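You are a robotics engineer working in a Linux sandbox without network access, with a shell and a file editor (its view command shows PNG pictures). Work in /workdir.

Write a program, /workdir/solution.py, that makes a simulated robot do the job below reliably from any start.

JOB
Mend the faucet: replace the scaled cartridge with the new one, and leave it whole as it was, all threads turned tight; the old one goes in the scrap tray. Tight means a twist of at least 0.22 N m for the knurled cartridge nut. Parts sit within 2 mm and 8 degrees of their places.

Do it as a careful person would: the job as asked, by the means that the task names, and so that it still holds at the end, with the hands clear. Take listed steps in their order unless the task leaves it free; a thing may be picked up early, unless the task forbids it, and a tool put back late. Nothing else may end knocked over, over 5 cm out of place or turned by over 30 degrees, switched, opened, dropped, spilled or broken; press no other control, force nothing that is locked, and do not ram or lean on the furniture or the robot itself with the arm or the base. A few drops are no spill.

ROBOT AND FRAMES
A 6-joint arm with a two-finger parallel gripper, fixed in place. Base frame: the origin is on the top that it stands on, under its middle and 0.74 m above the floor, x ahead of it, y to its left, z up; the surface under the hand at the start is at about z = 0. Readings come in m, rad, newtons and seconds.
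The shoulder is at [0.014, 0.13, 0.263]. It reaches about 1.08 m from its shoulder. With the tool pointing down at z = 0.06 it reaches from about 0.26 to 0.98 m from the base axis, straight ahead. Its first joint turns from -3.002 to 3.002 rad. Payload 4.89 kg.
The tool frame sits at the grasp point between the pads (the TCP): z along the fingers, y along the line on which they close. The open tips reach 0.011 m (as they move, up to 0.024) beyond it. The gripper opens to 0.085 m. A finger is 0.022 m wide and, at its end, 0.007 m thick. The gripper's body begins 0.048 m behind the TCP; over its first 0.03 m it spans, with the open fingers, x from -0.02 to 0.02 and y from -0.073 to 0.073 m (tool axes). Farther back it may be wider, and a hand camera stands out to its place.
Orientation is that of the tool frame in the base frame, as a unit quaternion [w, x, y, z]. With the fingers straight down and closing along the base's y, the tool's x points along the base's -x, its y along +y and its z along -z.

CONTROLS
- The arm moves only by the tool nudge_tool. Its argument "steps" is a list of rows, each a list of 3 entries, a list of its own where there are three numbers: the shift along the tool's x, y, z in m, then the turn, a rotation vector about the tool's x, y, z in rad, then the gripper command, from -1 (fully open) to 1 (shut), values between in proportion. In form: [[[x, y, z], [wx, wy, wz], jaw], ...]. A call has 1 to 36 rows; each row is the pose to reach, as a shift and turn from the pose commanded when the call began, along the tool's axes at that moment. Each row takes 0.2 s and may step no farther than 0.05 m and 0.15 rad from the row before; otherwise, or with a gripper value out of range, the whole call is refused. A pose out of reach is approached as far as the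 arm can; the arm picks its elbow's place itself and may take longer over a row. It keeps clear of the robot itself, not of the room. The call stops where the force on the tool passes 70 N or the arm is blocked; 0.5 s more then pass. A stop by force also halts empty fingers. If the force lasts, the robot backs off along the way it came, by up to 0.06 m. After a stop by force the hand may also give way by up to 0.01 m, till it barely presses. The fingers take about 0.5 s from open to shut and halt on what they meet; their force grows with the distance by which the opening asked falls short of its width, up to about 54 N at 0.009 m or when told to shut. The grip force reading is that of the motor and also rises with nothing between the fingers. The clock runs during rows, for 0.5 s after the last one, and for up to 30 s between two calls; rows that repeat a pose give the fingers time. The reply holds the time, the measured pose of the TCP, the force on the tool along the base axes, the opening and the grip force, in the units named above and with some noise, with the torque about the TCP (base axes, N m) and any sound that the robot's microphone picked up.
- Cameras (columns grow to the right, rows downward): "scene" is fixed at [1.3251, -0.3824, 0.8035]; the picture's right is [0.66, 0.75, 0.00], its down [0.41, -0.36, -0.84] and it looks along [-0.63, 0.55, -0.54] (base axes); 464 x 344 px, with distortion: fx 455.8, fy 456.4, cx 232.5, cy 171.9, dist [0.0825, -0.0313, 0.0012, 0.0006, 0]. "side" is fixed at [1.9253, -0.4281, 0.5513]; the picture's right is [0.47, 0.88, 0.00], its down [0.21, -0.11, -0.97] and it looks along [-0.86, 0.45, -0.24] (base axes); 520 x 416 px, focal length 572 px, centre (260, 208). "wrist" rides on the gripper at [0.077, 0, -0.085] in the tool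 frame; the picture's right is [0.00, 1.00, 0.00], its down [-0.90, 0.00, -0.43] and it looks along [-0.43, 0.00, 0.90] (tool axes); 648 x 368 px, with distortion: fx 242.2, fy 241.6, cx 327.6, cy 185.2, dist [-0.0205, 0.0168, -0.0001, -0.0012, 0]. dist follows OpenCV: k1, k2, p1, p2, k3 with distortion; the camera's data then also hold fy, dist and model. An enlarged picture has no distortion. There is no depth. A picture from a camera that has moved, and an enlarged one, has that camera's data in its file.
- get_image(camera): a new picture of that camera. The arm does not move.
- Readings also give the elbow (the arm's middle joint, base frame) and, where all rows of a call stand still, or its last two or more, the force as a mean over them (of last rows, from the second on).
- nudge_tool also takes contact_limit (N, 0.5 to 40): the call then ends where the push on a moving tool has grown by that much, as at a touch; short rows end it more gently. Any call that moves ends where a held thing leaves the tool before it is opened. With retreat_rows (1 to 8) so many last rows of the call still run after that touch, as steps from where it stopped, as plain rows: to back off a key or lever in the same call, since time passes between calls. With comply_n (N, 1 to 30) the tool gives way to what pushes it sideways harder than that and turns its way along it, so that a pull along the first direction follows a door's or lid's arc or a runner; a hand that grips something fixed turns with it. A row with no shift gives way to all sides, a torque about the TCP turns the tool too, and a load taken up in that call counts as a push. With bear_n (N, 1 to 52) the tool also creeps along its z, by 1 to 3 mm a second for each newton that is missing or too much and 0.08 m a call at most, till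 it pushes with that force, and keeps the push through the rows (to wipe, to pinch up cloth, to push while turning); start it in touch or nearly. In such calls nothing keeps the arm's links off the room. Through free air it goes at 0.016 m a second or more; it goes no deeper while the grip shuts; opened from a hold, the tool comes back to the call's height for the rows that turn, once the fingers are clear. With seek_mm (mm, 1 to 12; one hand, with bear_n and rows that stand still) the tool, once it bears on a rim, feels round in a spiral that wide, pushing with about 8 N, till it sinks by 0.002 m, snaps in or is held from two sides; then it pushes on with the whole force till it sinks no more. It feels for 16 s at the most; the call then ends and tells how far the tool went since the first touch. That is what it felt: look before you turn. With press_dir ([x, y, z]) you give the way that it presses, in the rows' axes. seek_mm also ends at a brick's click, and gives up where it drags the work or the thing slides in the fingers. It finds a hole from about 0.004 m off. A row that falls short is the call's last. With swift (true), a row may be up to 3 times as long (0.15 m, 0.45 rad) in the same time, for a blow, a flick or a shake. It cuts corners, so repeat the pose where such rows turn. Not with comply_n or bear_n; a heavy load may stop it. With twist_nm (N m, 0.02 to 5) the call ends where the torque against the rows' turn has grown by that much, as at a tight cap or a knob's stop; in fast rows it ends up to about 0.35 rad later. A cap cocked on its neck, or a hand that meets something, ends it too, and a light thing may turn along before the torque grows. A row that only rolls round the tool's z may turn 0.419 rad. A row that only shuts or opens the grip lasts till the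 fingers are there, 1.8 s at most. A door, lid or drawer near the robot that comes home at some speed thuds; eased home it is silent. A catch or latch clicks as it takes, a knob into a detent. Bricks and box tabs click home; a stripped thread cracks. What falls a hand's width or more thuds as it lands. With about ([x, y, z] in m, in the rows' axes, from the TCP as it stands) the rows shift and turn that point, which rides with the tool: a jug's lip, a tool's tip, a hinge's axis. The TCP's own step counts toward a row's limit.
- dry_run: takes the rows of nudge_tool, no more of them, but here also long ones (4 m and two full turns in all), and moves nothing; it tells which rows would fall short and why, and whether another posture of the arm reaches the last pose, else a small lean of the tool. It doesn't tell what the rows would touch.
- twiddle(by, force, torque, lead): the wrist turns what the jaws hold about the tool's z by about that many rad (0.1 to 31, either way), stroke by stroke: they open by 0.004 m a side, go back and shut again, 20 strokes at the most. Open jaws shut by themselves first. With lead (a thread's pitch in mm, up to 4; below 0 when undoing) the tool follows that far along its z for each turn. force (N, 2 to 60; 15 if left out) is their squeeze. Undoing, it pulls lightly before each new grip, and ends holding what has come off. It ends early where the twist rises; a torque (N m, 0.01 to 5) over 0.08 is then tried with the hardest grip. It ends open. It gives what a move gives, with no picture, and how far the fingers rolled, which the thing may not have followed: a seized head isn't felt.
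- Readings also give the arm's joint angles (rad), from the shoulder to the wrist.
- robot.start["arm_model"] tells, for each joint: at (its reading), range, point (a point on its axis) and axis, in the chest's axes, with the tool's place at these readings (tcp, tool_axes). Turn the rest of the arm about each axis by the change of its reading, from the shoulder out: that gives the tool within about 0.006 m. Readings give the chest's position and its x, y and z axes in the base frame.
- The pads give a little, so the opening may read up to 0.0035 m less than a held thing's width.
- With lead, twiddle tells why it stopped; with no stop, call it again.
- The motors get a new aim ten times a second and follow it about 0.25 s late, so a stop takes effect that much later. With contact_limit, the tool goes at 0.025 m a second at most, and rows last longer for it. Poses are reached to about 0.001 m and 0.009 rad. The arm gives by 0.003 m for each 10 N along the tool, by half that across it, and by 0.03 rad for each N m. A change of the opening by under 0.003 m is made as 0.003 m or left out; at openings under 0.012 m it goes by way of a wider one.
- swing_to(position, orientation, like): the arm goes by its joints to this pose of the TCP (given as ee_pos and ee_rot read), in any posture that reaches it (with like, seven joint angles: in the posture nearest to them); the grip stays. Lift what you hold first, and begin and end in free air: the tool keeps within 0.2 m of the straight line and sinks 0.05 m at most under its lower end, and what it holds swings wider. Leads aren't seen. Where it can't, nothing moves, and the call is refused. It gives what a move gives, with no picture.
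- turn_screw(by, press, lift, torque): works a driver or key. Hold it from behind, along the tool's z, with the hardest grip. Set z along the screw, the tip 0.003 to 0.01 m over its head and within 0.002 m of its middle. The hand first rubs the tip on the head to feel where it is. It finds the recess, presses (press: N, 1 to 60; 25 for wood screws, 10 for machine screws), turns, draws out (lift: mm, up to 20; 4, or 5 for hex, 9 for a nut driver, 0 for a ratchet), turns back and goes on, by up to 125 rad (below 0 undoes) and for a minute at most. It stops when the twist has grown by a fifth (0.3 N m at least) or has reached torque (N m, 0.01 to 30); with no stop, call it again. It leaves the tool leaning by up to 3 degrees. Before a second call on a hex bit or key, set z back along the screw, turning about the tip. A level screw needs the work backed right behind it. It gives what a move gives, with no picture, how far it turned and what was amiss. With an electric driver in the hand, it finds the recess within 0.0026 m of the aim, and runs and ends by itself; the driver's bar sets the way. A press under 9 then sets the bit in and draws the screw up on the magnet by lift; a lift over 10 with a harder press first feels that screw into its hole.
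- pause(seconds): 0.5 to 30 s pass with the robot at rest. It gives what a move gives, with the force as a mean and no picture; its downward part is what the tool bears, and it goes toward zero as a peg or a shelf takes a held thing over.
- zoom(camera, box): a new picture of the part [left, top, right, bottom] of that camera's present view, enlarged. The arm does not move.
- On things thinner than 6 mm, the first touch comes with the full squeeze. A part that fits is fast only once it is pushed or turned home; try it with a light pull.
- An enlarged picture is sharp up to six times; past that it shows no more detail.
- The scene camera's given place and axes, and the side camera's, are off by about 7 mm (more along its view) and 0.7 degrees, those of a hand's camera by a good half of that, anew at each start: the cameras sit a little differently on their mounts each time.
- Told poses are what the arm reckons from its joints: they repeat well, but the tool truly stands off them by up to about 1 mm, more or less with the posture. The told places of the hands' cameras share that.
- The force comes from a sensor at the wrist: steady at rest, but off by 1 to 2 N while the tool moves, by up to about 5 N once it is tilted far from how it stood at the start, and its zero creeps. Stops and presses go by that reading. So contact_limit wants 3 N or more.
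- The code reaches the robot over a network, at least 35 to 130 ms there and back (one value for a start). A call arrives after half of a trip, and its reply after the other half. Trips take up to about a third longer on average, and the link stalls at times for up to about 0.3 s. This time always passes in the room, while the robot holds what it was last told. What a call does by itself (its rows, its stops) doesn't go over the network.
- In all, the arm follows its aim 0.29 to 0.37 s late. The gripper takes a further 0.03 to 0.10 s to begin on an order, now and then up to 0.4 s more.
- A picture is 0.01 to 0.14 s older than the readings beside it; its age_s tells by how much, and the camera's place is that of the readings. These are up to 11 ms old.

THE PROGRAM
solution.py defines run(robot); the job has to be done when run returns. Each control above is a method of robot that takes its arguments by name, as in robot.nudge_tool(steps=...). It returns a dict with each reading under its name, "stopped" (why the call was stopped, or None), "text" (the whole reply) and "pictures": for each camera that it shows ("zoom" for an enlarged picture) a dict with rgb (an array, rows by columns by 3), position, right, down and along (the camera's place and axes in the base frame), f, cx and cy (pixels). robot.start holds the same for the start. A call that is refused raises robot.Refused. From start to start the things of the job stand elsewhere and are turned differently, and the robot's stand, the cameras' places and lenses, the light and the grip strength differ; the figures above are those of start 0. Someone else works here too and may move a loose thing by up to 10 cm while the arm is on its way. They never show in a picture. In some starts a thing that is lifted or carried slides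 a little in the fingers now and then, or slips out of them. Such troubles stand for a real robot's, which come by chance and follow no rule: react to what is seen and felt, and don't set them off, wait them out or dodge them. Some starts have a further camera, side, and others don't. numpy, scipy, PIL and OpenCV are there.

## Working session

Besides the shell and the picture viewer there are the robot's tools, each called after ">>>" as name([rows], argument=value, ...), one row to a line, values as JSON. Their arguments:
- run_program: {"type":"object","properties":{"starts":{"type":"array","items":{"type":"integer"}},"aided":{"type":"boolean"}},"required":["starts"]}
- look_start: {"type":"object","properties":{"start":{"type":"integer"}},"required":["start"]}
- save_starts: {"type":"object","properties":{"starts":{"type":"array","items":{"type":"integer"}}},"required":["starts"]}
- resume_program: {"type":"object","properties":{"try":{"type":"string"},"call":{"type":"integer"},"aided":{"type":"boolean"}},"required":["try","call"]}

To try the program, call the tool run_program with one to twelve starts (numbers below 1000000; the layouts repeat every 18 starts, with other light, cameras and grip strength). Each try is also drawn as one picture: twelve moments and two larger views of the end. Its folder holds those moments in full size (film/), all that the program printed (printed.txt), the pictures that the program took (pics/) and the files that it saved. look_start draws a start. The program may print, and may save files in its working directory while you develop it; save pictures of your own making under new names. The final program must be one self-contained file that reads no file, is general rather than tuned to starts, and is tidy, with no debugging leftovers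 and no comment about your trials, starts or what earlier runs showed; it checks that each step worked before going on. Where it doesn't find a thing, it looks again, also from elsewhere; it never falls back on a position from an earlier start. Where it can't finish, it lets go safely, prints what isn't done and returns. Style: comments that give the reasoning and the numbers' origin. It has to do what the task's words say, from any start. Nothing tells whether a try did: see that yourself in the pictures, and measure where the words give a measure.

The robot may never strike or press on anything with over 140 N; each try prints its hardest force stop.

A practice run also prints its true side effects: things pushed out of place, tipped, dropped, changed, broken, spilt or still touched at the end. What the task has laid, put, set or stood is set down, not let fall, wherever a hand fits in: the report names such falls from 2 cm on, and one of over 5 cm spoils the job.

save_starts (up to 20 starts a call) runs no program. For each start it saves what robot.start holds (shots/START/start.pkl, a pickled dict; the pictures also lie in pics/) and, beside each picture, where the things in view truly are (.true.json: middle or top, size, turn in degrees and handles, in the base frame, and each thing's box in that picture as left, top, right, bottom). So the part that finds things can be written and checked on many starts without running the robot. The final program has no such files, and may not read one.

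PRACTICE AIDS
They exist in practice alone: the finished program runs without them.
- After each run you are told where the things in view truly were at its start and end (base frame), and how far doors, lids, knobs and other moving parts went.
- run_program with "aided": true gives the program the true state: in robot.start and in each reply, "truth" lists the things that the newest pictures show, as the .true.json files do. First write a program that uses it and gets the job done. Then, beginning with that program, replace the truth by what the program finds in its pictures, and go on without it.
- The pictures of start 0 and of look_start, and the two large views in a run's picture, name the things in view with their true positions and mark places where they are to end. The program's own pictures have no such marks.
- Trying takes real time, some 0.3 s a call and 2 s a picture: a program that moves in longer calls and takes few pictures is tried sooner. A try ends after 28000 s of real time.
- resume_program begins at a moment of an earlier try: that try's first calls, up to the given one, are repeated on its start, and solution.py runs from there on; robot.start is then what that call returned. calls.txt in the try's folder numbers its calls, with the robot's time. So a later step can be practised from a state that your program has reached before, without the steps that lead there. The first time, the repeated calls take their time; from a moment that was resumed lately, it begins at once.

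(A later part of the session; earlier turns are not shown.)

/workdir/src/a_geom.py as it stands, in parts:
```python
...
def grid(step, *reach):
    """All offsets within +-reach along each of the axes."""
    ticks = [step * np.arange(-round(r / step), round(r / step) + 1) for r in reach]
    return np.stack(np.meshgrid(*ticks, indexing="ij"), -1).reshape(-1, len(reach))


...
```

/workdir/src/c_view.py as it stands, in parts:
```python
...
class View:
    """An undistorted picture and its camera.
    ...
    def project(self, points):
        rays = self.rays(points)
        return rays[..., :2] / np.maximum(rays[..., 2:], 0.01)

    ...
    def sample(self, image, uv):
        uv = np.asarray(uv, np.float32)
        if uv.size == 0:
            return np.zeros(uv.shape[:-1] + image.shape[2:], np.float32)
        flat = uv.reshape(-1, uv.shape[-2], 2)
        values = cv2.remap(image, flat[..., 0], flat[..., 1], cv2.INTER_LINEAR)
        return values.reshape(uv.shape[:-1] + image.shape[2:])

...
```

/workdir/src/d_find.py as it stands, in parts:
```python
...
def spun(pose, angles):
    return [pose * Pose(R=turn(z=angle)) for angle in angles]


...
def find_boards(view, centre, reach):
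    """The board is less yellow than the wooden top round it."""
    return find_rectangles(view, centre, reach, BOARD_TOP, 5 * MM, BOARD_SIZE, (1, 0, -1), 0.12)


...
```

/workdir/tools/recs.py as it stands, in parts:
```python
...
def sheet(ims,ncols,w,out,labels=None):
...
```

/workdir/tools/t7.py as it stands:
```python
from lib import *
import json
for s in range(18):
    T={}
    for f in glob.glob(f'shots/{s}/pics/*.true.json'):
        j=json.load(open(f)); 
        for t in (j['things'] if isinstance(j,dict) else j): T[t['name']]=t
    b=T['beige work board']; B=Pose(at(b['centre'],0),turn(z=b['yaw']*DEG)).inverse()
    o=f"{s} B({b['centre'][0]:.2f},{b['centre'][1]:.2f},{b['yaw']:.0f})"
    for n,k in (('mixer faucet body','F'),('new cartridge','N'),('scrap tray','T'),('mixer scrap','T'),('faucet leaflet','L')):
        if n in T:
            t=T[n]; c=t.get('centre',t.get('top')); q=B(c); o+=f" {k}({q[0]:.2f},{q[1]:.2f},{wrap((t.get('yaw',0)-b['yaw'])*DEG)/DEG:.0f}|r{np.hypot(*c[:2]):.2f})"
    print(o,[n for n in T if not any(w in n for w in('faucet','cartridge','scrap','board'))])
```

```bash
cd /workdir; sed -n 1,200p runs/013_start0/printed.txt | cut -c1-170 | awk 'NR>18' | head -150
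```

```text
  stop t=32.8 p=384.2 271.4 37.1 d=-0.1 0.4 -0.0 az=-126.0 q7=-0.57 F=0.4 0.0 0.2 T=-0.02 0.02 0.01 gap=0.042 TOUCH
  rows t=33.8 p=384.2 271.4 37.0 d=-0.1 0.4 -0.1 az=-126.0 q7=-0.57 F=0.3 0.0 -0.1 T=0.00 0.05 0.02 gap=0.0607
  rows t=34.9 p=383.7 271.4 92.0 d=-0.4 0.3 0.0 az=-126.0 q7=-0.57 F=0.2 0.0 -0.5 T=0.00 0.03 -0.01 gap=0.0607
SNAP parked mixer faucet lever mixer faucet lever (array([28. ,  0.3, 67. ]), -36.0, 0)
  rows t=37.2 p=521.1 334.1 169.9 d=0.1 0.1 -0.1 az=-96.0 q7=-1.07 F=-1.1 -0.1 1.1 T=0.03 -0.16 0.01 gap=0.0607
SNAP on faucet sleeve faucet sleeve (array([-0.2,  0. , 64.9]), -6.0, 0)
  rows t=38.3 p=520.9 333.7 115.1 d=-0.1 -0.2 0.1 az=-96.0 q7=-1.08 F=0.3 0.2 0.3 T=-0.02 0.03 0.00 gap=0.0607
  rows t=40.0 p=520.9 334.0 114.7 d=-0.1 0.1 -0.3 az=-96.0 q7=-1.08 F=-0.1 0.3 0.5 T=-0.03 -0.02 0.00 gap=0.046
  rows t=41.4 p=521.2 333.9 127.4 d=0.2 -0.0 0.4 az=-96.0 q7=-1.08 F=0.5 0.0 -0.4 T=0.02 0.09 0.00 gap=0.046 heard: pop
  rows t=42.9 p=524.2 364.4 180.6 d=0.0 0.4 0.4 az=-96.0 q7=-1.03 F=-0.3 -0.3 0.1 T=0.05 -0.04 0.01 gap=0.046
SNAP held faucet sleeve faucet sleeve (array([ 0.4,  0.2, 10.6]), -6.0, 0)
SPOT (np.float64(0.026307078638800552), array([0.3611, 0.4024, 0.    ]), np.float64(-1.675516083758666))
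  rows t=45.6 p=360.9 402.6 58.6 d=-0.2 0.2 -0.3 az=-96.0 q7=-0.81 F=-0.2 0.3 0.7 T=-0.04 -0.03 0.01 gap=0.046
SNAP low faucet sleeve faucet sleeve (array([-0.3,  1. , 10.6]), -6.0, 0)
  stop t=47.5 p=361.6 402.5 38.6 d=0.5 0.1 0.0 az=-96.0 q7=-0.81 F=-0.6 0.9 1.0 T=-0.07 -0.07 0.03 gap=0.046 TOUCH
  rows t=48.6 p=361.6 402.5 38.6 d=0.5 0.1 0.0 az=-96.0 q7=-0.81 F=-0.1 0.7 0.5 T=-0.08 -0.01 0.04 gap=0.0596
  rows t=49.6 p=360.9 402.2 94.1 d=-0.2 -0.1 0.1 az=-96.0 q7=-0.81 F=-0.1 0.6 -0.5 T=-0.07 -0.01 0.00 gap=0.0596
SNAP parked faucet sleeve faucet sleeve (array([-0.8, -0. , 65.1]), -6.0, 0)
  rows t=53.8 p=521.1 334.3 169.9 d=0.1 0.2 -0.1 az=36.2 q7=2.90 F=-0.2 0.2 0.6 T=-0.02 -0.02 0.00 gap=0.0517
SNAP on knurled cartridge nut knurled cartridge nut (array([-0.3,  0.3, 65.9]), -6.0, 0)
  rows t=54.9 p=520.5 333.4 117.6 d=-0.4 -0.4 -0.3 az=36.1 q7=2.90 F=-0.4 0.2 0.3 T=-0.02 -0.06 0.01 gap=0.0517
  rows t=56.5 p=520.3 333.7 118.0 d=-0.6 -0.1 0.1 az=36.1 q7=2.90 F=-2.6 2.8 0.7 T=-0.07 -0.05 -0.01 gap=0.04
  rows t=57.4 p=520.4 333.7 118.0 d=-0.5 -0.1 -0.9 az=36.1 q7=2.90 F=-2.1 3.0 0.5 T=-0.05 -0.10 -0.02 gap=0.04
  rows t=61.0 p=520.4 334.0 119.4 d=-0.5 0.2 0.5 az=8.4 q7=-2.90 F=-2.9 1.3 3.6 T=-0.02 -0.02 -0.04 gap=0.04
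  rows t=62.5 p=520.3 334.0 119.3 d=-0.6 0.2 0.4 az=8.4 q7=-2.91 F=-0.5 0.0 0.2 T=0.02 -0.06 0.00 gap=0.0499
  rows t=66.2 p=520.7 333.3 118.2 d=-0.1 -0.5 -0.7 az=35.7 q7=2.91 F=-0.2 0.3 0.5 T=-0.04 -0.03 -0.01 gap=0.0499
  rows t=67.9 p=520.6 333.8 119.2 d=-0.3 -0.0 0.3 az=35.7 q7=2.91 F=-2.6 2.4 1.1 T=-0.02 0.04 -0.05 gap=0.04
  rows t=68.7 p=520.6 333.7 119.2 d=-0.3 -0.1 -0.7 az=35.7 q7=2.91 F=-2.1 2.5 0.5 T=0.11 0.06 -0.03 gap=0.04
  rows t=72.4 p=520.6 334.1 120.2 d=-0.3 0.3 0.3 az=8.5 q7=-2.90 F=-2.4 1.5 4.1 T=0.01 0.00 -0.05 gap=0.04
  rows t=74.1 p=520.5 334.1 120.1 d=-0.4 0.3 0.2 az=8.5 q7=-2.91 F=-0.2 -0.1 0.7 T=0.02 -0.02 -0.01 gap=0.0495
  rows t=77.7 p=521.4 333.4 119.2 d=0.5 -0.4 -0.7 az=35.9 q7=2.91 F=0.7 0.3 0.1 T=-0.05 0.10 0.01 gap=0.0495
  rows t=79.6 p=520.9 333.9 119.4 d=0.0 0.1 -0.5 az=35.9 q7=2.91 F=-1.8 2.7 0.9 T=-0.10 0.07 0.00 gap=0.0396
  rows t=80.4 p=520.9 333.9 119.4 d=0.0 0.1 -1.5 az=35.9 q7=2.91 F=-1.3 2.8 -0.1 T=-0.07 0.02 0.00 gap=0.0396
  rows t=84.1 p=520.8 334.1 121.0 d=-0.0 0.3 0.1 az=8.6 q7=-2.91 F=-2.1 2.3 -0.2 T=-0.08 -0.03 -0.03 gap=0.0396
  rows t=85.2 p=521.5 333.5 120.8 d=0.6 -0.3 -0.1 az=8.6 q7=-2.91 F=0.1 0.7 0.0 T=-0.09 -0.01 0.00 gap=0.0504
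  rows t=88.8 p=520.8 333.8 120.2 d=-0.0 -0.0 -0.7 az=35.9 q7=2.90 F=0.0 0.2 0.1 T=-0.01 0.03 0.00 gap=0.0504
  rows t=90.5 p=520.8 334.0 120.4 d=-0.0 0.2 -0.5 az=35.9 q7=2.90 F=-2.4 2.8 1.0 T=-0.10 -0.03 -0.02 gap=0.0392
  rows t=92.2 p=520.8 334.0 120.4 d=-0.0 0.2 -1.5 az=35.9 q7=2.91 F=-1.2 3.3 -2.1 T=-0.11 -0.02 -0.02 gap=0.0392
  rows t=95.9 p=521.0 334.2 122.7 d=0.1 0.4 0.8 az=8.5 q7=-2.90 F=0.5 -0.3 -0.4 T=0.05 0.08 0.00 gap=0.0392
  rows t=97.6 p=521.1 334.1 124.7 d=0.2 0.3 0.3 az=8.5 q7=-2.90 F=0.1 -0.1 -0.4 T=0.01 0.03 0.00 gap=0.0392
  rows t=99.0 p=492.3 329.5 180.5 d=0.7 -0.0 0.3 az=8.5 q7=-2.89 F=-0.1 0.0 -0.1 T=0.01 -0.02 0.01 gap=0.0392
SNAP held knurled cartridge nut knurled cartridge nut (array([-0.2, -0.5, 12.5]), -113.0, 0)
SPOT (np.float64(0.01289634623627239), array([0.6024, 0.2295, 0.    ]), np.float64(5.907445105893757))
  rows t=101.8 p=603.2 228.9 55.8 d=0.5 -0.4 -0.1 az=-21.5 q7=-2.60 F=-0.2 0.0 0.8 T=0.02 -0.03 0.02 gap=0.0392
SNAP low knurled cartridge nut knurled cartridge nut (array([-0.2, -0. , 11.8]), -143.0, 0)
  stop t=103.7 p=602.7 229.4 35.5 d=0.2 -0.0 -0.0 az=-21.5 q7=-2.60 F=-0.7 0.1 0.6 T=-0.03 -0.07 0.01 gap=0.0392 TOUCH
  rows t=104.8 p=602.7 229.4 35.5 d=0.2 -0.0 -0.0 az=-21.5 q7=-2.60 F=-0.4 0.4 0.1 T=-0.04 -0.05 0.02 gap=0.0548
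  rows t=105.8 p=602.3 229.1 91.0 d=-0.1 -0.3 0.0 az=-21.4 q7=-2.60 F=-0.2 -0.2 0.1 T=0.03 -0.02 0.00 gap=0.0548
SNAP parked knurled cartridge nut knurled cartridge nut (array([ 0.7, -0.2, 67. ]), -143.0, 0)
  rows t=107.9 p=520.4 334.8 175.0 d=0.0 0.3 0.0 az=-6.0 q7=-2.65 F=-0.4 -0.1 0.6 T=0.02 -0.05 0.00 gap=0.04
SNAP on scaled cartridge scaled cartridge (array([ 1.7,  0.8, 68. ]), -6.0, 0)
  rows t=108.8 p=520.5 334.0 144.5 d=-0.0 -0.1 -0.3 az=-5.9 q7=-2.65 F=-0.1 -0.3 0.3 T=0.04 -0.01 0.01 gap=0.04
  rows t=109.9 p=520.5 334.0 144.6 d=-0.0 -0.1 -0.2 az=-5.9 q7=-2.65 F=0.2 -0.7 0.9 T=0.07 0.04 0.01 gap=0.0079
  rows t=111.4 p=490.6 337.6 194.9 d=-0.1 0.2 -0.1 az=-6.0 q7=-2.62 F=-0.1 -0.2 -0.5 T=0.06 0.00 0.01 gap=0.0079
SNAP held scaled cartridge scaled cartridge (array([ 1.5,  0.3, 37.9]), -6.0, 0)
  rows t=113.5 p=662.5 258.5 200.3 d=0.1 -0.5 0.2 az=-5.9 q7=-2.84 F=-0.2 0.2 -0.3 T=-0.06 -0.01 0.00 gap=0.0079
  rows t=115.0 p=722.1 252.5 102.8 d=0.1 -0.4 -0.1 az=-5.9 q7=-2.86 F=0.0 0.3 0.2 T=-0.04 0.01 0.01 gap=0.0079
SNAP low scaled cartridge scaled cartridge (array([ 2. ,  0.1, 37.8]), -6.0, 0)
  stop t=116.9 p=722.0 252.3 82.9 d=-0.0 -0.7 -0.0 az=-5.9 q7=-2.86 F=-0.3 -0.1 0.9 T=0.03 0.00 -0.01 gap=0.0079 TOUCH
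  rows t=118.0 p=722.0 252.3 82.8 d=-0.0 -0.7 -0.1 az=-5.9 q7=-2.86 F=-0.4 -0.3 0.3 T=0.05 -0.05 0.00 gap=0.0407
  rows t=119.0 p=722.2 253.0 138.3 d=0.1 0.0 0.2 az=-5.9 q7=-2.86 F=-0.2 -0.2 -0.5 T=0.04 -0.01 -0.02 gap=0.0407
SNAP parked scaled cartridge scaled cartridge (array([ 1.7,  0.6, 93.3]), -6.0, 0)
  rows t=122.0 p=726.1 485.4 190.2 d=0.8 0.0 0.1 az=-93.1 q7=-1.04 F=0.0 0.0 0.4 T=-0.01 0.00 0.03 gap=0.0607
SNAP top new cartridge new cartridge (array([ 76.2,   0.3, 148.9]), 87.0, 0)
  rows t=123.5 p=721.3 408.2 115.0 d=0.3 -0.2 0.0 az=-93.0 q7=-1.14 F=0.1 0.2 0.4 T=-0.01 0.01 0.02 gap=0.0607
SNAP on new cartridge new cartridge (array([-1.9,  0.7, 74. ]), 87.0, 0)
  rows t=124.4 p=721.1 409.2 78.7 d=0.1 0.5 -0.2 az=-93.0 q7=-1.14 F=0.1 0.3 0.6 T=-0.01 0.01 -0.01 gap=0.0297
  rows t=125.7 p=721.0 409.2 78.7 d=0.0 0.5 -0.2 az=-93.0 q7=-1.14 F=-0.2 0.5 0.7 T=-0.04 -0.01 -0.01 gap=0.0079
  rows t=126.5 p=721.5 408.0 99.6 d=0.4 -0.4 -0.3 az=-93.0 q7=-1.14 F=0.2 0.1 -0.4 T=-0.02 0.02 -0.01 gap=0.0079
MOVED new cartridge [0.721, 0.41, 0.041] [0.721, 0.409, 0.062] 87.0 0
SNAP lifted new cartridge new cartridge (array([-1.1,  0.7, 37.6]), 87.0, 0)
  rows t=129.6 p=550.2 331.3 189.8 d=-0.1 0.2 -0.1 az=174.0 q7=0.47 F=0.2 0.2 0.1 T=-0.02 0.04 0.00 gap=0.0079
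MOVED new cartridge [0.721, 0.409, 0.062] [0.551, 0.331, 0.152] -6.0 0
SNAP held new cartridge new cartridge (array([-0.8, -0.3, 37.8]), -6.0, 0)
  rows t=130.6 p=520.9 334.3 189.9 d=-0.1 -0.1 0.1 az=174.0 q7=0.49 F=-0.1 0.2 0.1 T=-0.01 0.00 0.00 gap=0.0079
  rows t=131.4 p=521.4 334.4 175.1 d=0.2 -0.0 0.1 az=174.0 q7=0.49 F=0.3 0.5 -0.2 T=-0.06 0.04 0.03 gap=0.0079
  stop t=134.0 p=521.3 334.6 144.7 d=0.2 0.1 -0.0 az=174.0 q7=0.49 F=0.1 0.3 1.6 T=-0.06 -0.01 0.02 gap=0.0079 TOUCH
MOVED new cartridge [0.551, 0.331, 0.152] [0.522, 0.334, 0.107] -6.0 0
SNAP put new cartridge (array([-0.8, -0.6, 37.7]), -6.0, 0)
  rows t=135.1 p=521.3 334.6 144.6 d=0.2 0.1 -0.1 az=174.0 q7=0.49 F=-0.1 0.5 0.3 T=-0.07 -0.02 0.02 gap=0.0407
  rows t=136.0 p=521.2 334.4 175.5 d=0.5 0.2 0.3 az=174.0 q7=0.49 F=0.9 0.6 0.5 T=-0.10 0.13 0.00 gap=0.0407
SNAP seated new cartridge new cartridge (array([-0.8, -0.5, 68.5]), -6.0, 0)
  rows t=139.5 p=601.8 229.3 90.8 d=-0.4 -0.1 -0.1 az=-21.6 q7=-2.59 F=-0.1 -0.1 0.2 T=0.04 -0.02 0.02 gap=0.0557
SNAP fetch knurled cartridge nut knurled cartridge nut (array([ 1.3, -0.3, 66.8]), -143.0, 0)
  rows t=140.6 p=602.9 229.0 35.7 d=-0.1 0.0 -0.2 az=-21.6 q7=-2.59 F=0.4 0.6 0.9 T=-0.06 0.04 0.01 gap=0.0557
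  rows t=142.3 p=602.6 229.1 35.6 d=-0.4 0.1 -0.3 az=-21.6 q7=-2.59 F=0.4 0.6 1.0 T=-0.07 0.06 0.00 gap=0.0387
  rows t=143.2 p=602.8 229.1 56.3 d=-0.1 0.1 0.2 az=-21.7 q7=-2.59 F=0.3 -0.7 -0.8 T=0.11 0.03 -0.02 gap=0.0387
SNAP lifted knurled cartridge nut knurled cartridge nut (array([ 0.2,  0. , 12.3]), -143.0, 0)
  rows t=145.6 p=490.2 329.7 179.7 d=-0.4 -0.0 -0.2 az=8.6 q7=-2.89 F=0.8 -0.3 -0.7 T=0.04 0.10 0.00 gap=0.0387
SNAP held knurled cartridge nut knurled cartridge nut (array([-0.2, -0.3, 11.7]), -112.0, 0)
  rows t=146.5 p=520.7 333.6 179.7 d=0.1 -0.3 0.0 az=8.6 q7=-2.90 F=-0.3 -0.1 -0.6 T=0.01 -0.04 0.00 gap=0.0387
  rows t=147.4 p=520.1 334.2 145.0 d=-0.3 0.1 0.0 az=8.6 q7=-2.90 F=0.1 0.2 0.0 T=-0.02 0.03 0.01 gap=0.0387
  stop t=149.6 p=520.5 334.1 120.9 d=-0.1 0.1 -0.0 az=8.6 q7=-2.90 F=0.8 -0.2 1.2 T=0.05 0.02 0.00 gap=0.0387 TOUCH
SNAP put knurled cartridge nut (array([ 0.4,  0.2, 11.9]), -112.0, 0)
  rows t=150.5 p=520.5 334.1 120.9 d=-0.1 0.1 2.0 az=8.6 q7=-2.90 F=0.0 0.2 3.4 T=-0.04 0.06 -0.01 gap=0.0387
  rows t=154.2 p=520.7 334.0 119.6 d=0.1 -0.0 0.7 az=36.2 q7=2.90 F=0.2 0.6 0.3 T=-0.07 -0.02 0.04 gap=0.0387
  rows t=155.2 p=520.6 334.0 119.6 d=0.0 -0.0 0.7 az=36.2 q7=2.90 F=0.0 0.3 0.1 T=-0.03 0.01 -0.01 gap=0.0499
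  rows t=158.9 p=520.5 334.1 119.2 d=-0.1 0.1 0.3 az=8.6 q7=-2.90 F=-0.2 0.2 0.5 T=-0.03 -0.03 0.01 gap=0.0499
  rows t=160.6 p=520.5 334.1 119.4 d=-0.1 0.1 0.5 az=8.6 q7=-2.90 F=-0.2 0.2 0.2 T=-0.01 -0.05 -0.03 gap=0.0392
  rows t=161.4 p=520.5 334.1 119.5 d=-0.1 0.1 2.0 az=8.6 q7=-2.90 F=-0.6 -0.1 2.8 T=-0.03 0.00 -0.04 gap=0.0392
  rows t=165.1 p=520.4 334.0 117.8 d=-0.2 -0.0 0.3 az=36.2 q7=2.90 F=0.5 0.3 1.3 T=-0.04 0.04 0.03 gap=0.0392
  rows t=166.1 p=520.2 334.0 117.6 d=-0.4 -0.0 0.1 az=36.2 q7=2.90 F=-0.4 0.0 0.7 T=0.02 -0.04 0.00 gap=0.0499
  rows t=169.8 p=520.0 333.9 117.2 d=-0.6 -0.1 -0.3 az=8.6 q7=-2.90 F=0.8 -0.6 0.7 T=0.10 0.11 0.01 gap=0.0499
  rows t=171.5 p=519.8 333.9 117.5 d=-0.8 -0.1 -0.0 az=8.6 q7=-2.90 F=-0.2 -0.3 1.4 T=-0.05 -0.03 -0.02 gap=0.0396
  rows t=172.3 p=519.8 333.9 117.5 d=-0.8 -0.1 1.4 az=8.6 q7=-2.90 F=-0.2 -1.2 3.1 T=0.16 0.08 -0.03 gap=0.0396
  rows t=176.0 p=520.2 333.7 116.1 d=-0.4 -0.3 -0.0 az=36.2 q7=2.90 F=0.2 -0.3 1.1 T=-0.06 -0.13 -0.01 gap=0.0392
  rows t=177.0 p=520.2 333.7 116.1 d=-0.4 -0.3 -0.0 az=36.2 q7=2.90 F=-0.4 0.3 0.6 T=-0.04 -0.05 0.01 gap=0.0499
  rows t=180.7 p=520.1 333.9 116.6 d=-0.5 -0.1 0.5 az=8.5 q7=-2.90 F=-0.4 0.1 0.4 T=0.00 -0.04 0.00 gap=0.0499
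  rows t=182.4 p=520.2 334.2 116.7 d=-0.4 0.2 0.6 az=8.5 q7=-2.90 F=-0.8 0.5 2.8 T=-0.06 0.00 -0.01 gap=0.0396
  rows t=183.2 p=520.2 334.2 116.7 d=-0.4 0.2 2.0 az=8.5 q7=-2.90 F=-1.3 0.1 5.6 T=-0.07 0.04 -0.04 gap=0.0392
  stop t=186.9 p=521.0 334.7 116.3 d=0.0 0.0 0.0 az=-86.5 q7=-1.24 F=-2.3 -0.2 0.5 T=0.30 -0.53 -0.27 gap=0.0392 stopped in row 16: the torque grew by the amount asked; t
  rows t=188.0 p=521.0 334.7 116.3 d=0.0 0.0 0.0 az=-88.8 q7=-1.22 F=2.1 0.9 0.1 T=0.02 -0.10 0.37 gap=0.0387
  rows t=189.0 p=521.0 334.8 116.3 d=0.0 0.1 0.0 az=-91.1 q7=-1.19 F=-1.4 -0.9 2.6 T=-0.12 0.19 0.46 gap=0.0387
  rows t=190.1 p=521.0 334.7 116.3 d=0.0 0.0 0.0 az=-91.1 q7=-1.18 F=-0.6 0.4 0.7 T=-0.06 -0.07 0.00 gap=0.0601
  rows t=191.1 p=520.7 334.5 170.1 d=0.1 0.2 0.1 az=-90.9 q7=-1.18 F=0.2 -0.1 0.1 T=0.01 0.03 -0.03 gap=0.0601
SNAP seated knurled cartridge nut knurled cartridge nut (array([ 0.4, -0.2, 66.1]), -121.0, 0)
  rows t=193.4 p=360.2 401.6 94.3 d=-0.7 -0.5 0.2 az=-95.8 q7=-0.82 F=-0.3 0.6 -0.3 T=-0.10 -0.03 0.01 gap=0.0601
SNAP fetch faucet sleeve faucet sleeve (array([-0.5, -0.9, 65.3]), -6.0, 0)
  rows t=194.6 p=361.0 401.1 39.3 d=0.0 -0.6 0.2 az=-96.0 q7=-0.81 F=0.5 0.0 0.3 T=0.00 0.08 0.01 gap=0.0601
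  rows t=196.6 p=360.6 400.6 39.4 d=-0.4 -1.1 0.3 az=-96.0 q7=-0.81 F=0.2 0.5 0.7 T=-0.04 0.00 0.02 gap=0.046
  rows t=197.5 p=360.1 401.8 59.0 d=-0.6 -0.1 0.0 az=-96.0 q7=-0.81 F=-0.2 -0.3 0.0 T=0.03 -0.01 -0.01 gap=0.046
SNAP lifted faucet sleeve faucet sleeve (array([-1.2,  0.2, 11. ]), -6.0, 0)
  rows t=199.8 p=524.0 363.3 180.4 d=0.2 -0.5 0.3 az=-96.0 q7=-1.03 F=-0.3 0.2 0.4 T=-0.03 -0.02 0.01 gap=0.0455
SNAP held faucet sleeve faucet sleeve (array([-1.7,  0.2,  4.4]), -6.0, 0)
  rows t=200.7 p=520.6 332.7 180.9 d=-0.3 0.3 0.3 az=-96.0 q7=-1.08 F=0.4 0.7 0.0 T=-0.11 0.07 0.00 gap=0.0455
  rows t=201.6 p=520.7 333.0 150.4 d=-0.2 0.5 0.3 az=-96.0 q7=-1.08 F=0.2 0.4 0.0 T=-0.06 0.05 0.01 gap=0.0455
  stop t=204.7 p=521.2 332.7 110.5 d=0.2 0.4 -0.0 az=-96.0 q7=-1.08 F=-1.1 0.4 1.7 T=-0.03 -0.12 0.01 gap=0.0455 TOUCH
  stop t=206.4 p=520.8 332.8 109.3 d=-0.2 0.5 0.0 az=-96.0 q7=-1.08 F=-2.3 2.4 1.1 T=-0.02 0.00 -0.01 gap=0.0455 heard: snap TOUCH
  rows t=207.5 p=521.7 332.0 109.1 d=0.7 -0.3 -0.2 az=-96.0 q7=-1.08 F=0.2 0.0 0.6 T=-0.01 0.03 0.01 gap=0.0607
  rows t=208.5 p=520.5 334.0 170.4 d=-0.0 -0.1 0.3 az=-96.0 q7=-1.08 F=-0.1 -0.3 0.2 T=0.04 0.00 -0.04 gap=0.0607
SNAP seated faucet sleeve faucet sleeve (array([-0. , -0.3, 65.4]), -6.0, 0)
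  rows t=210.8 p=384.8 270.1 92.1 d=0.4 -0.6 0.1 az=-125.9 q7=-0.57 F=-0.2 0.0 1.1 T=-0.01 -0.02 0.02 gap=0.0607
SNAP fetch mixer faucet lever mixer faucet lever (array([27.3,  2.3, 67.2]), -36.0, 0)
  rows t=212.1 p=383.8 271.9 37.3 d=0.0 -0.1 0.2 az=-125.9 q7=-0.57 F=-0.4 0.3 1.3 T=-0.05 -0.06 -0.01 gap=0.0607
  rows t=213.8 p=383.9 271.8 37.6 d=0.1 -0.2 0.5 az=-125.9 q7=-0.57 F=-1.2 -0.1 1.4 T=-0.02 -0.05 0.00 gap=0.042
  rows t=214.7 p=383.4 271.6 57.0 d=-0.2 -0.3 0.0 az=-125.9 q7=-0.57 F=-0.4 0.3 -0.5 T=-0.03 -0.06 -0.01 gap=0.042
SNAP lifted mixer faucet lever mixer faucet lever (array([28.5,  0.9, 12. ]), -36.0, 1)
  rows t=217.2 p=489.0 357.3 195.2 d=0.5 -0.2 0.1 az=-96.0 q7=-1.01 F=-0.6 0.2 -0.4 T=-0.02 -0.07 -0.01 gap=0.042
SNAP held mixer faucet lever mixer faucet lever (array([28.5,  0.1, 12.1]), -6.0, 0)
  rows t=218.1 p=521.1 333.6 195.1 d=0.1 -0.2 -0.1 az=-96.0 q7=-1.08 F=-0.5 0.1 -0.2 T=-0.01 -0.06 0.01 gap=0.042
  rows t=218.9 p=521.4 333.5 168.0 d=0.3 -0.3 0.0 az=-96.1 q7=-1.08 F=-0.8 0.0 0.2 T=0.01 -0.10 0.02 gap=0.042
  stop t=221.1 p=521.0 334.3 150.9 d=-0.1 0.4 0.0 az=-96.1 q7=-1.07 F=-0.5 -0.1 1.6 T=0.02 0.02 0.01 gap=0.042 TOUCH
  stop t=222.8 p=521.1 334.5 150.9 d=0.0 0.6 0.0 az=-96.1 q7=-1.07 F=-0.6 0.0 2.8 T=-0.05 -0.03 0.00 gap=0.042 TOUCH
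  rows t=224.9 p=521.1 334.8 142.9 d=0.0 0.6 9.0 az=-96.1 q7=-1.08 F=-8.2 -1.0 33.0 T=-0.05 0.21 0.02 gap=0.042 heard: snap
  rows t=226.8 p=521.1 334.8 142.8 d=0.0 0.6 8.9 az=-96.1 q7=-1.08 F=-0.1 0.1 0.2 T=-0.02 -0.03 0.03 gap=0.0605
  rows t=227.9 p=521.1 333.3 195.4 d=0.1 -0.5 -3.2 az=-96.0 q7=-1.08 F=0.4 -0.3 0.3 T=0.04 0.07 -0.01 gap=0.0605
SNAP seated mixer faucet lever mixer faucet lever (array([27.6,  0.2, 58.3]), -6.0, 0)
```

```bash
cd /workdir; sed -i "s/    b=T\['beige work board'\];/    b=[t for n,t in T.items() if 'board' in n]\n    if not b: print(s,list(T)); continue\n    b=b[0];/; s/,('mixer scrap','T')//" tools/t7.py; python tools/t7.py; python - <<'E'
import json,glob
for s in (0,17):
    T={}
    for f in glob.glob(f'/workdir/shots/{s}/pics/*.true.json'):
        j=json.load(open(f))
        for t in (j['things'] if isinstance(j,dict) else j): T[t['name']]=t
    for t in T.values(): print({k:v for k,v in t.items() if k!='box'})
E
grep -h "F=" runs/014_start*/printed.txt | grep -i -E "snap|pop" | cut -c1-150 | head -0; cat runs/014_start*/printed.txt | grep -i -E "left the|thud|stopped|blocked" | cut -c100-330 | sort | uniq -c | sort -rn | head
```

```text
0 B(0.55,0.28,-3) F(-0.04,0.02,-3|r0.60) N(0.16,0.14,90|r0.83) L(-0.04,0.31,2|r0.79) []
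1 B(0.46,0.28,0) F(0.00,-0.07,-9|r0.51) N(0.18,0.06,-143|r0.73) T(-0.02,0.09,-61|r0.58) ['mesh strainer']
2 B(0.46,0.12,-16) F(-0.08,-0.02,41|r0.40) N(0.14,0.10,120|r0.64) T(0.17,-0.02,131|r0.62) ['mesh strainer']
3 B(0.44,0.28,-2) F(-0.05,0.01,-53|r0.49) N(0.21,0.05,170|r0.72) T(0.17,-0.06,0|r0.64) []
4 B(0.45,0.19,-13) F(-0.04,-0.02,4|r0.45) N(0.18,0.04,94|r0.66) T(0.12,-0.04,17|r0.57) L(-0.03,0.33,19|r0.72) []
5 ['mixer faucet body', 'new cartridge', 'faucet sleeve', 'mixer faucet lever', 'mixer scrap', 'faucet leaflet']
6 B(0.46,0.15,-8) F(-0.08,-0.02,4|r0.41) N(0.20,0.08,79|r0.70) L(-0.04,0.32,15|r0.67) []
7 ['mixer faucet body', 'new cartridge', 'faucet sleeve', 'mixer faucet lever', 'mixer scrap']
8 B(0.45,0.22,1) F(-0.03,0.01,41|r0.48) N(0.11,0.08,172|r0.63) T(0.20,-0.00,-22|r0.69) L(-0.06,0.31,-11|r0.65) []
9 B(0.42,0.18,-4) F(-0.01,-0.05,-14|r0.42) N(0.03,0.13,95|r0.54) T(0.16,0.11,-137|r0.64) ['mesh strainer']
10 ['mixer faucet body', 'new cartridge', 'faucet sleeve', 'mixer faucet lever', 'mixer scrap', 'faucet leaflet']
11 B(0.46,0.26,9) F(-0.03,0.02,-6|r0.51) N(0.17,0.05,-132|r0.71) T(0.16,-0.06,0|r0.67) L(0.06,0.33,-10|r0.76) []
12 B(0.31,-0.43,104) F(-0.07,0.00,12|r0.59) N(0.08,0.10,-147|r0.42) T(0.17,-0.06,0|r0.41) ['mesh strainer']
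13 B(0.45,0.28,0) F(-0.07,-0.01,-16|r0.47) N(0.07,0.14,43|r0.67) L(-0.03,0.30,8|r0.72) []
14 ['mixer faucet body', 'new cartridge', 'faucet sleeve', 'mixer faucet lever', 'mixer scrap', 'nail brush', 'balm tin', 'salts carton', 'lavender soap', 'teal gift box inner wall', 'teal gift box wall top', 'teal gift box right front ear', 'teal gift box front wall', 'gift box leaflet', 'teal gift box left front ear']
15 ['mixer faucet body', 'new cartridge', 'faucet sleeve', 'mixer faucet lever', 'mixer scrap', 'nail brush', 'salts carton', 'balm tin', 'lavender soap', 'teal gift box inner wall', 'teal gift box wall top']
16 ['mixer faucet body', 'new cartridge', 'faucet sleeve', 'mixer faucet lever', 'mixer scrap', 'faucet leaflet']
17 B(0.39,0.22,-2) F(-0.04,-0.08,-31|r0.37) N(0.06,0.18,178|r0.60) T(0.20,0.01,-90|r0.64) ['mesh strainer']
{'name': 'mixer faucet body', 'centre': [0.517, 0.302, 0.057], 'size': [0.13, 0.165, 0.09], 'yaw': -6.0, 'tilt': 0, 'foot_top_z': [0.012, 0.102]}
{'name': 'new cartridge', 'centre': [0.721, 0.411, 0.041], 'size': [0.028, 0.025, 0.058], 'yaw': 87.0, 'tilt': 0, 'foot_top_z': [0.012, 0.07]}
{'name': 'faucet sleeve', 'centre': [0.521, 0.334, 0.105], 'size': [0.046, 0.047, 0.033], 'yaw': -6.0, 'tilt': 0, 'foot_top_z': [0.088, 0.121]}
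{'name': 'mixer faucet lever', 'centre': [0.518, 0.306, 0.137], 'size': [0.042, 0.099, 0.026], 'yaw': -6.0, 'tilt': 0, 'foot_top_z': [0.124, 0.15]}
{'name': 'mixer scrap', 'top': [0.722, 0.253, 0.016], 'size': [0.094, 0.074], 'yaw': -60.0}
{'name': 'beige work board', 'centre': [0.553, 0.282, 0.006], 'size': [0.48, 0.28, 0.012], 'yaw': -3.0, 'tilt': 0, 'foot_top_z': [0.0, 0.012]}
{'name': 'faucet leaflet', 'centre': [0.528, 0.589, 0.133], 'size': [0.42, 0.193, 0.265], 'yaw': -1.0, 'tilt': 0, 'foot_top_z': [0.0, 0.265]}
{'name': 'mixer faucet body', 'centre': [0.346, 0.143, 0.057], 'size': [0.13, 0.165, 0.09], 'yaw': -33.0, 'tilt': 0, 'foot_top_z': [0.012, 0.102]}
{'name': 'new cartridge', 'centre': [0.457, 0.394, 0.023], 'size': [0.028, 0.025, 0.058], 'yaw': 176.0, 'tilt': 65, 'foot_top_z': [0.0, 0.047]}
{'name': 'faucet sleeve', 'centre': [0.364, 0.171, 0.105], 'size': [0.046, 0.047, 0.033], 'yaw': -33.0, 'tilt': 0, 'foot_top_z': [0.088, 0.121]}
{'name': 'mixer faucet lever', 'centre': [0.349, 0.147, 0.137], 'size': [0.042, 0.099, 0.026], 'yaw': -33.0, 'tilt': 0, 'foot_top_z': [0.124, 0.15]}
{'name': 'mixer scrap', 'top': [0.596, 0.223, 0.016], 'size': [0.094, 0.074], 'yaw': -92.0}
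{'name': 'scrap tray', 'centre': [0.596, 0.223, 0.023], 'size': [0.1, 0.08, 0.022], 'yaw': -92.0, 'tilt': 0, 'foot_top_z': [0.012, 0.034]}
{'name': 'mesh strainer', 'centre': [0.74, 0.05, 0.01], 'size': [0.042, 0.042, 0.019], 'yaw': -9.0, 'tilt': 0, 'foot_top_z': [0.0, 0.019]}
{'name': 'beige work board', 'centre': [0.391, 0.218, 0.006], 'size': [0.48, 0.28, 0.012], 'yaw': -2.0, 'tilt': 0, 'foot_top_z': [0.0, 0.012]}
      1 ap=0.0345 stopped in row 1: the held thing left the tool; the commanded pose is now the measured one
      1 ap=0.0 heard: thud stopped in row 8: the held thing left the tool; the commanded pose is now the measured one
      1 =0.0356 stopped in row 1: the held thing left the tool; the commanded pose is now the measured one
      1 8 gap=0.0387 stopped in row 16: the torque grew by the amount asked; the commanded pose is now the measured one
      1 6 gap=0.04 stopped in row 15: the torque grew by the amount asked; the commanded pose is now the measured one
      1 6 gap=0.0391 stopped in row 16: the torque grew by the amount asked; the commanded pose is now the measured one
      1 54 gap=0.0387 stopped in row 15: the torque grew by the amount asked; the commanded pose is now the measured one
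      1 33 gap=0.0387 stopped in row 16: the torque grew by the amount asked; the commanded pose is now the measured one
      1 32 gap=0.0389 stopped in row 15: the torque grew by the amount asked; the commanded pose is now the measured one
      1 0 gap=0.0392 stopped in row 16: the torque grew by the amount asked; the commanded pose is now the measured one
```

```bash
cd /workdir; cat > tools/t8.py <<'E'
from lib import *
ims=[];L=[]
for s in range(18):
    st=pickle.load(open(f'shots/{s}/start.pkl','rb')); v=View(st['pictures']['scene'])
    t=time.time(); c=find_boards(v,np.array([.3,0]),1.0)
    B=c[0][1]
    if B.R[0,0]<0: B=spun(B,[np.pi])[0]
    g=grid(.002,.36,.30,0).reshape(361,301,3).transpose(1,0,2)[::-1]
    ims.append(v.sample(v.rgb,v.project(B(g)))); L.append(f'{s} {c[0][0]:.2f} {c[1][0]:.2f}')
print(time.time()-t)
sheet(ims,6,260,'view/a.png',L)
E
python tools/t8.py
```

```text
0.15015292167663574
```

View /workdir/view/a.png

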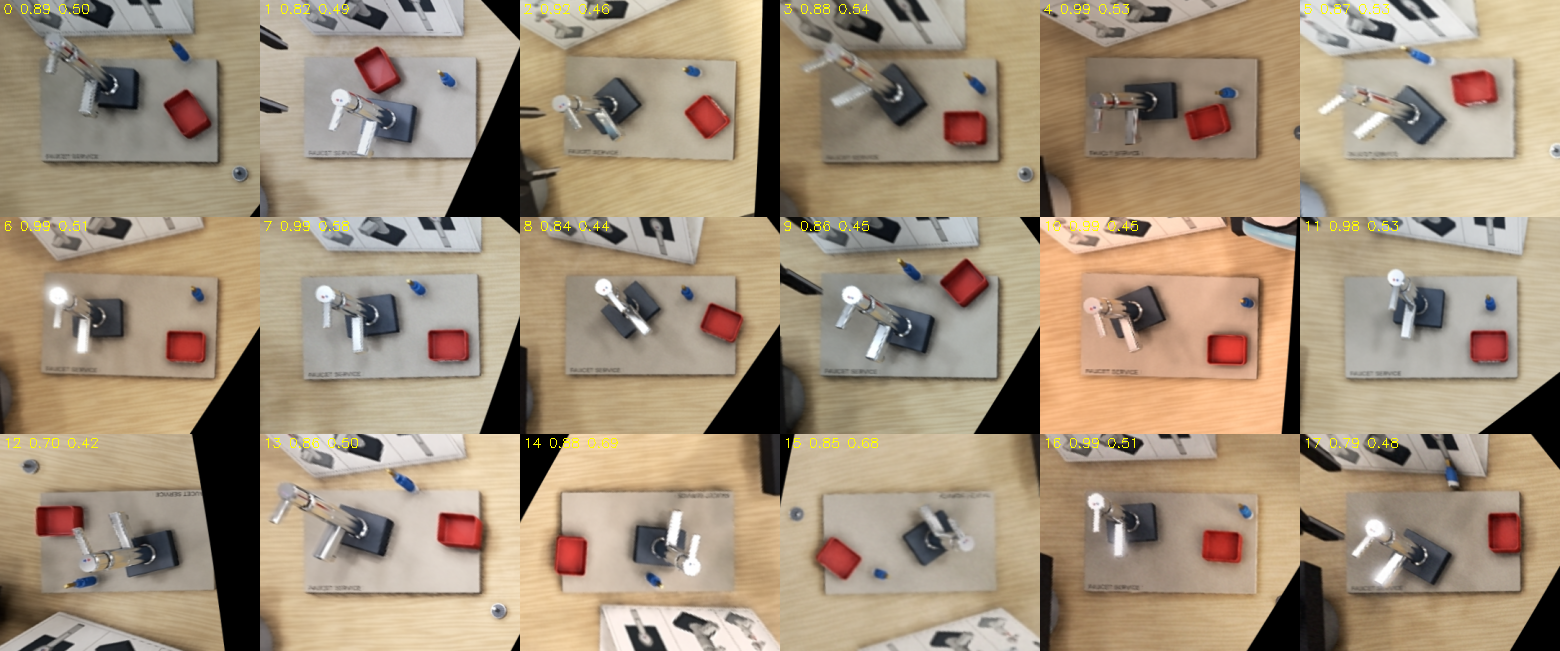

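```bash
cd /workdir; grep -B3 -A1 "left the" runs/014_start*/printed.txt | cut -c1-230 | sed 's/runs.014_//; s/printed.txt//' | head -24; for r in runs/013_start0 runs/014_start*; do echo -n "${r:9} "; grep -E "SNAP (held|low|lifted|put)" $r/printed.txt | python -c "
import sys,re
prev={}
for l in sys.stdin:
    m=re.search(r'SNAP (\w+) .*?(lever|sleeve|nut|scaled cartridge|new cartridge) \(array\(\[(.*?)\]\), (.*?), (\d+)\)',l)
    if not m: continue
    v=[float(x) for x in m[3].split(',')]; n=m[2]; z={'lever':12,'sleeve':10.6,'nut':12.2}.get(n,37.8)
    p=prev.get(n,z) if m[1]!='lifted' else z
    if abs(v[2]-p)>1.8: print(f'{m[1]} {n} dz={v[2]-p:.1f} tilt={m[5]};',end=' ')
    prev[n]=v[2]
print()"; done; grep -h -m1 -o "stopped in row.*changed by.*" runs/0*/printed.txt | head -2
```

```text
start15/-  rows t=161.2 p=190.7 -336.8 91.1 d=-0.2 0.2 0.1 az=-40.6 q7=2.27 F=0.2 0.0 0.7 T=0.00 0.03 0.01 gap=0.0549
start15/-SNAP fetch knurled cartridge nut knurled cartridge nut (array([-11.6,  28.8,  67.1]), -110.0, 0)
start15/-  rows t=162.5 p=162.2 -353.6 40.2 d=-0.6 -1.8 2.9 az=-40.6 q7=2.19 F=-1.6 -3.1 11.8 T=-0.18 0.04 0.02 gap=0.0592
start15/:  stop t=164.0 p=162.7 -351.5 37.5 d=0.0 0.0 0.0 az=-40.9 q7=2.19 F=0.2 0.3 1.5 T=0.04 -0.06 0.00 gap=0.0345 stopped in row 1: the held thing left the tool; the commanded pose is now the measured one
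start15/-  rows t=164.9 p=162.8 -351.0 55.3 d=-0.1 0.0 -0.5 az=-40.9 q7=2.19 F=0.4 -0.1 -1.1 T=0.04 0.05 -0.02 gap=0.0335
start15/-SNAP lifted knurled cartridge nut knurled cartridge nut (array([-0.3,  6.9, 14.3]), -100.0, 2)
start15/:  stop t=166.5 p=169.4 -361.5 188.8 d=0.0 0.0 0.0 az=-38.4 q7=2.17 F=0.2 0.0 0.2 T=-0.01 0.04 -0.03 gap=0.0293 stopped in row 4: the held thing left the tool; the commanded pose is now the measured one
start15/-SNAP held knurled cartridge nut knurled cartridge nut (array([ -7.4,  16.4, 164.8]), -103.0, 0)
--
start2/-  rows t=111.5 p=334.6 157.5 180.5 d=0.1 -0.0 0.3 az=-10.7 q7=-2.87 F=0.3 -0.3 -0.9 T=0.07 0.02 0.01 gap=0.04
start2/-SNAP held knurled cartridge nut knurled cartridge nut (array([ 0.3, -0.6, 12.5]), -87.0, 0)
start2/-SPOT (np.float64(0.01733739415351869), array([0.4962, 0.0561, 0.    ]), np.float64(0.3370615725057182))
start2/:  stop t=114.3 p=496.4 56.2 190.3 d=0.0 0.0 0.0 az=-70.5 q7=-2.09 F=0.1 0.2 0.1 T=-0.01 0.02 0.03 gap=0.0 heard: thud stopped in row 8: the held thing left the tool; the commanded pose is now the measur
start2/-SNAP low knurled cartridge nut knurled cartridge nut (array([-40.3, -13.7, 158.4]), -43.0, 90)
--
start2/-SNAP fetch knurled cartridge nut knurled cartridge nut (array([ 14.3, -40.1,  59.2]), -43.0, 90)
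start2/-  rows t=163.7 p=496.9 97.7 38.6 d=0.6 -0.9 1.8 az=19.3 q7=2.72 F=1.7 -4.7 6.7 T=0.00 0.04 -0.03 gap=0.0612
start2/-  rows t=169.4 p=496.4 98.2 37.1 d=0.1 -0.4 0.3 az=19.3 q7=2.73 F=1.0 -1.2 5.8 T=0.07 0.11 0.01 gap=0.0352
start2/:  stop t=170.5 p=495.5 99.7 55.1 d=0.0 0.0 0.0 az=19.1 q7=2.73 F=0.0 -0.2 -0.5 T=0.04 0.01 0.00 gap=0.0356 stopped in row 1: the held thing left the tool; the commanded pose is now the measured one
start2/-SNAP lifted knurled cartridge nut knurled cartridge nut (array([ -1.4, -18.9,  24. ]), -173.0, 90)
start0 held sleeve dz=-6.6 tilt=0; 
start10 
start12 
start14 
start15 lifted nut dz=2.1 tilt=2; held nut dz=150.5 tilt=0; put nut dz=-55.4 tilt=0; 
start2 held sleeve dz=-5.7 tilt=2; low sleeve dz=-5.7 tilt=3; low nut dz=145.9 tilt=90; held new cartridge dz=3.9 tilt=0; lifted nut dz=11.8 tilt=90; held nut dz=125.5 tilt=90; 
start3 
start4 
start5 
start6 
start7 
start8 lifted sleeve dz=4.4 tilt=0; held lever dz=1.8 tilt=3; 
start9 put nut dz=3.4 tilt=0; 
stopped in row 6: the force on the tool changed by as much as was asked; the commanded pose now lies on the row's line, as far along as the tool got
```

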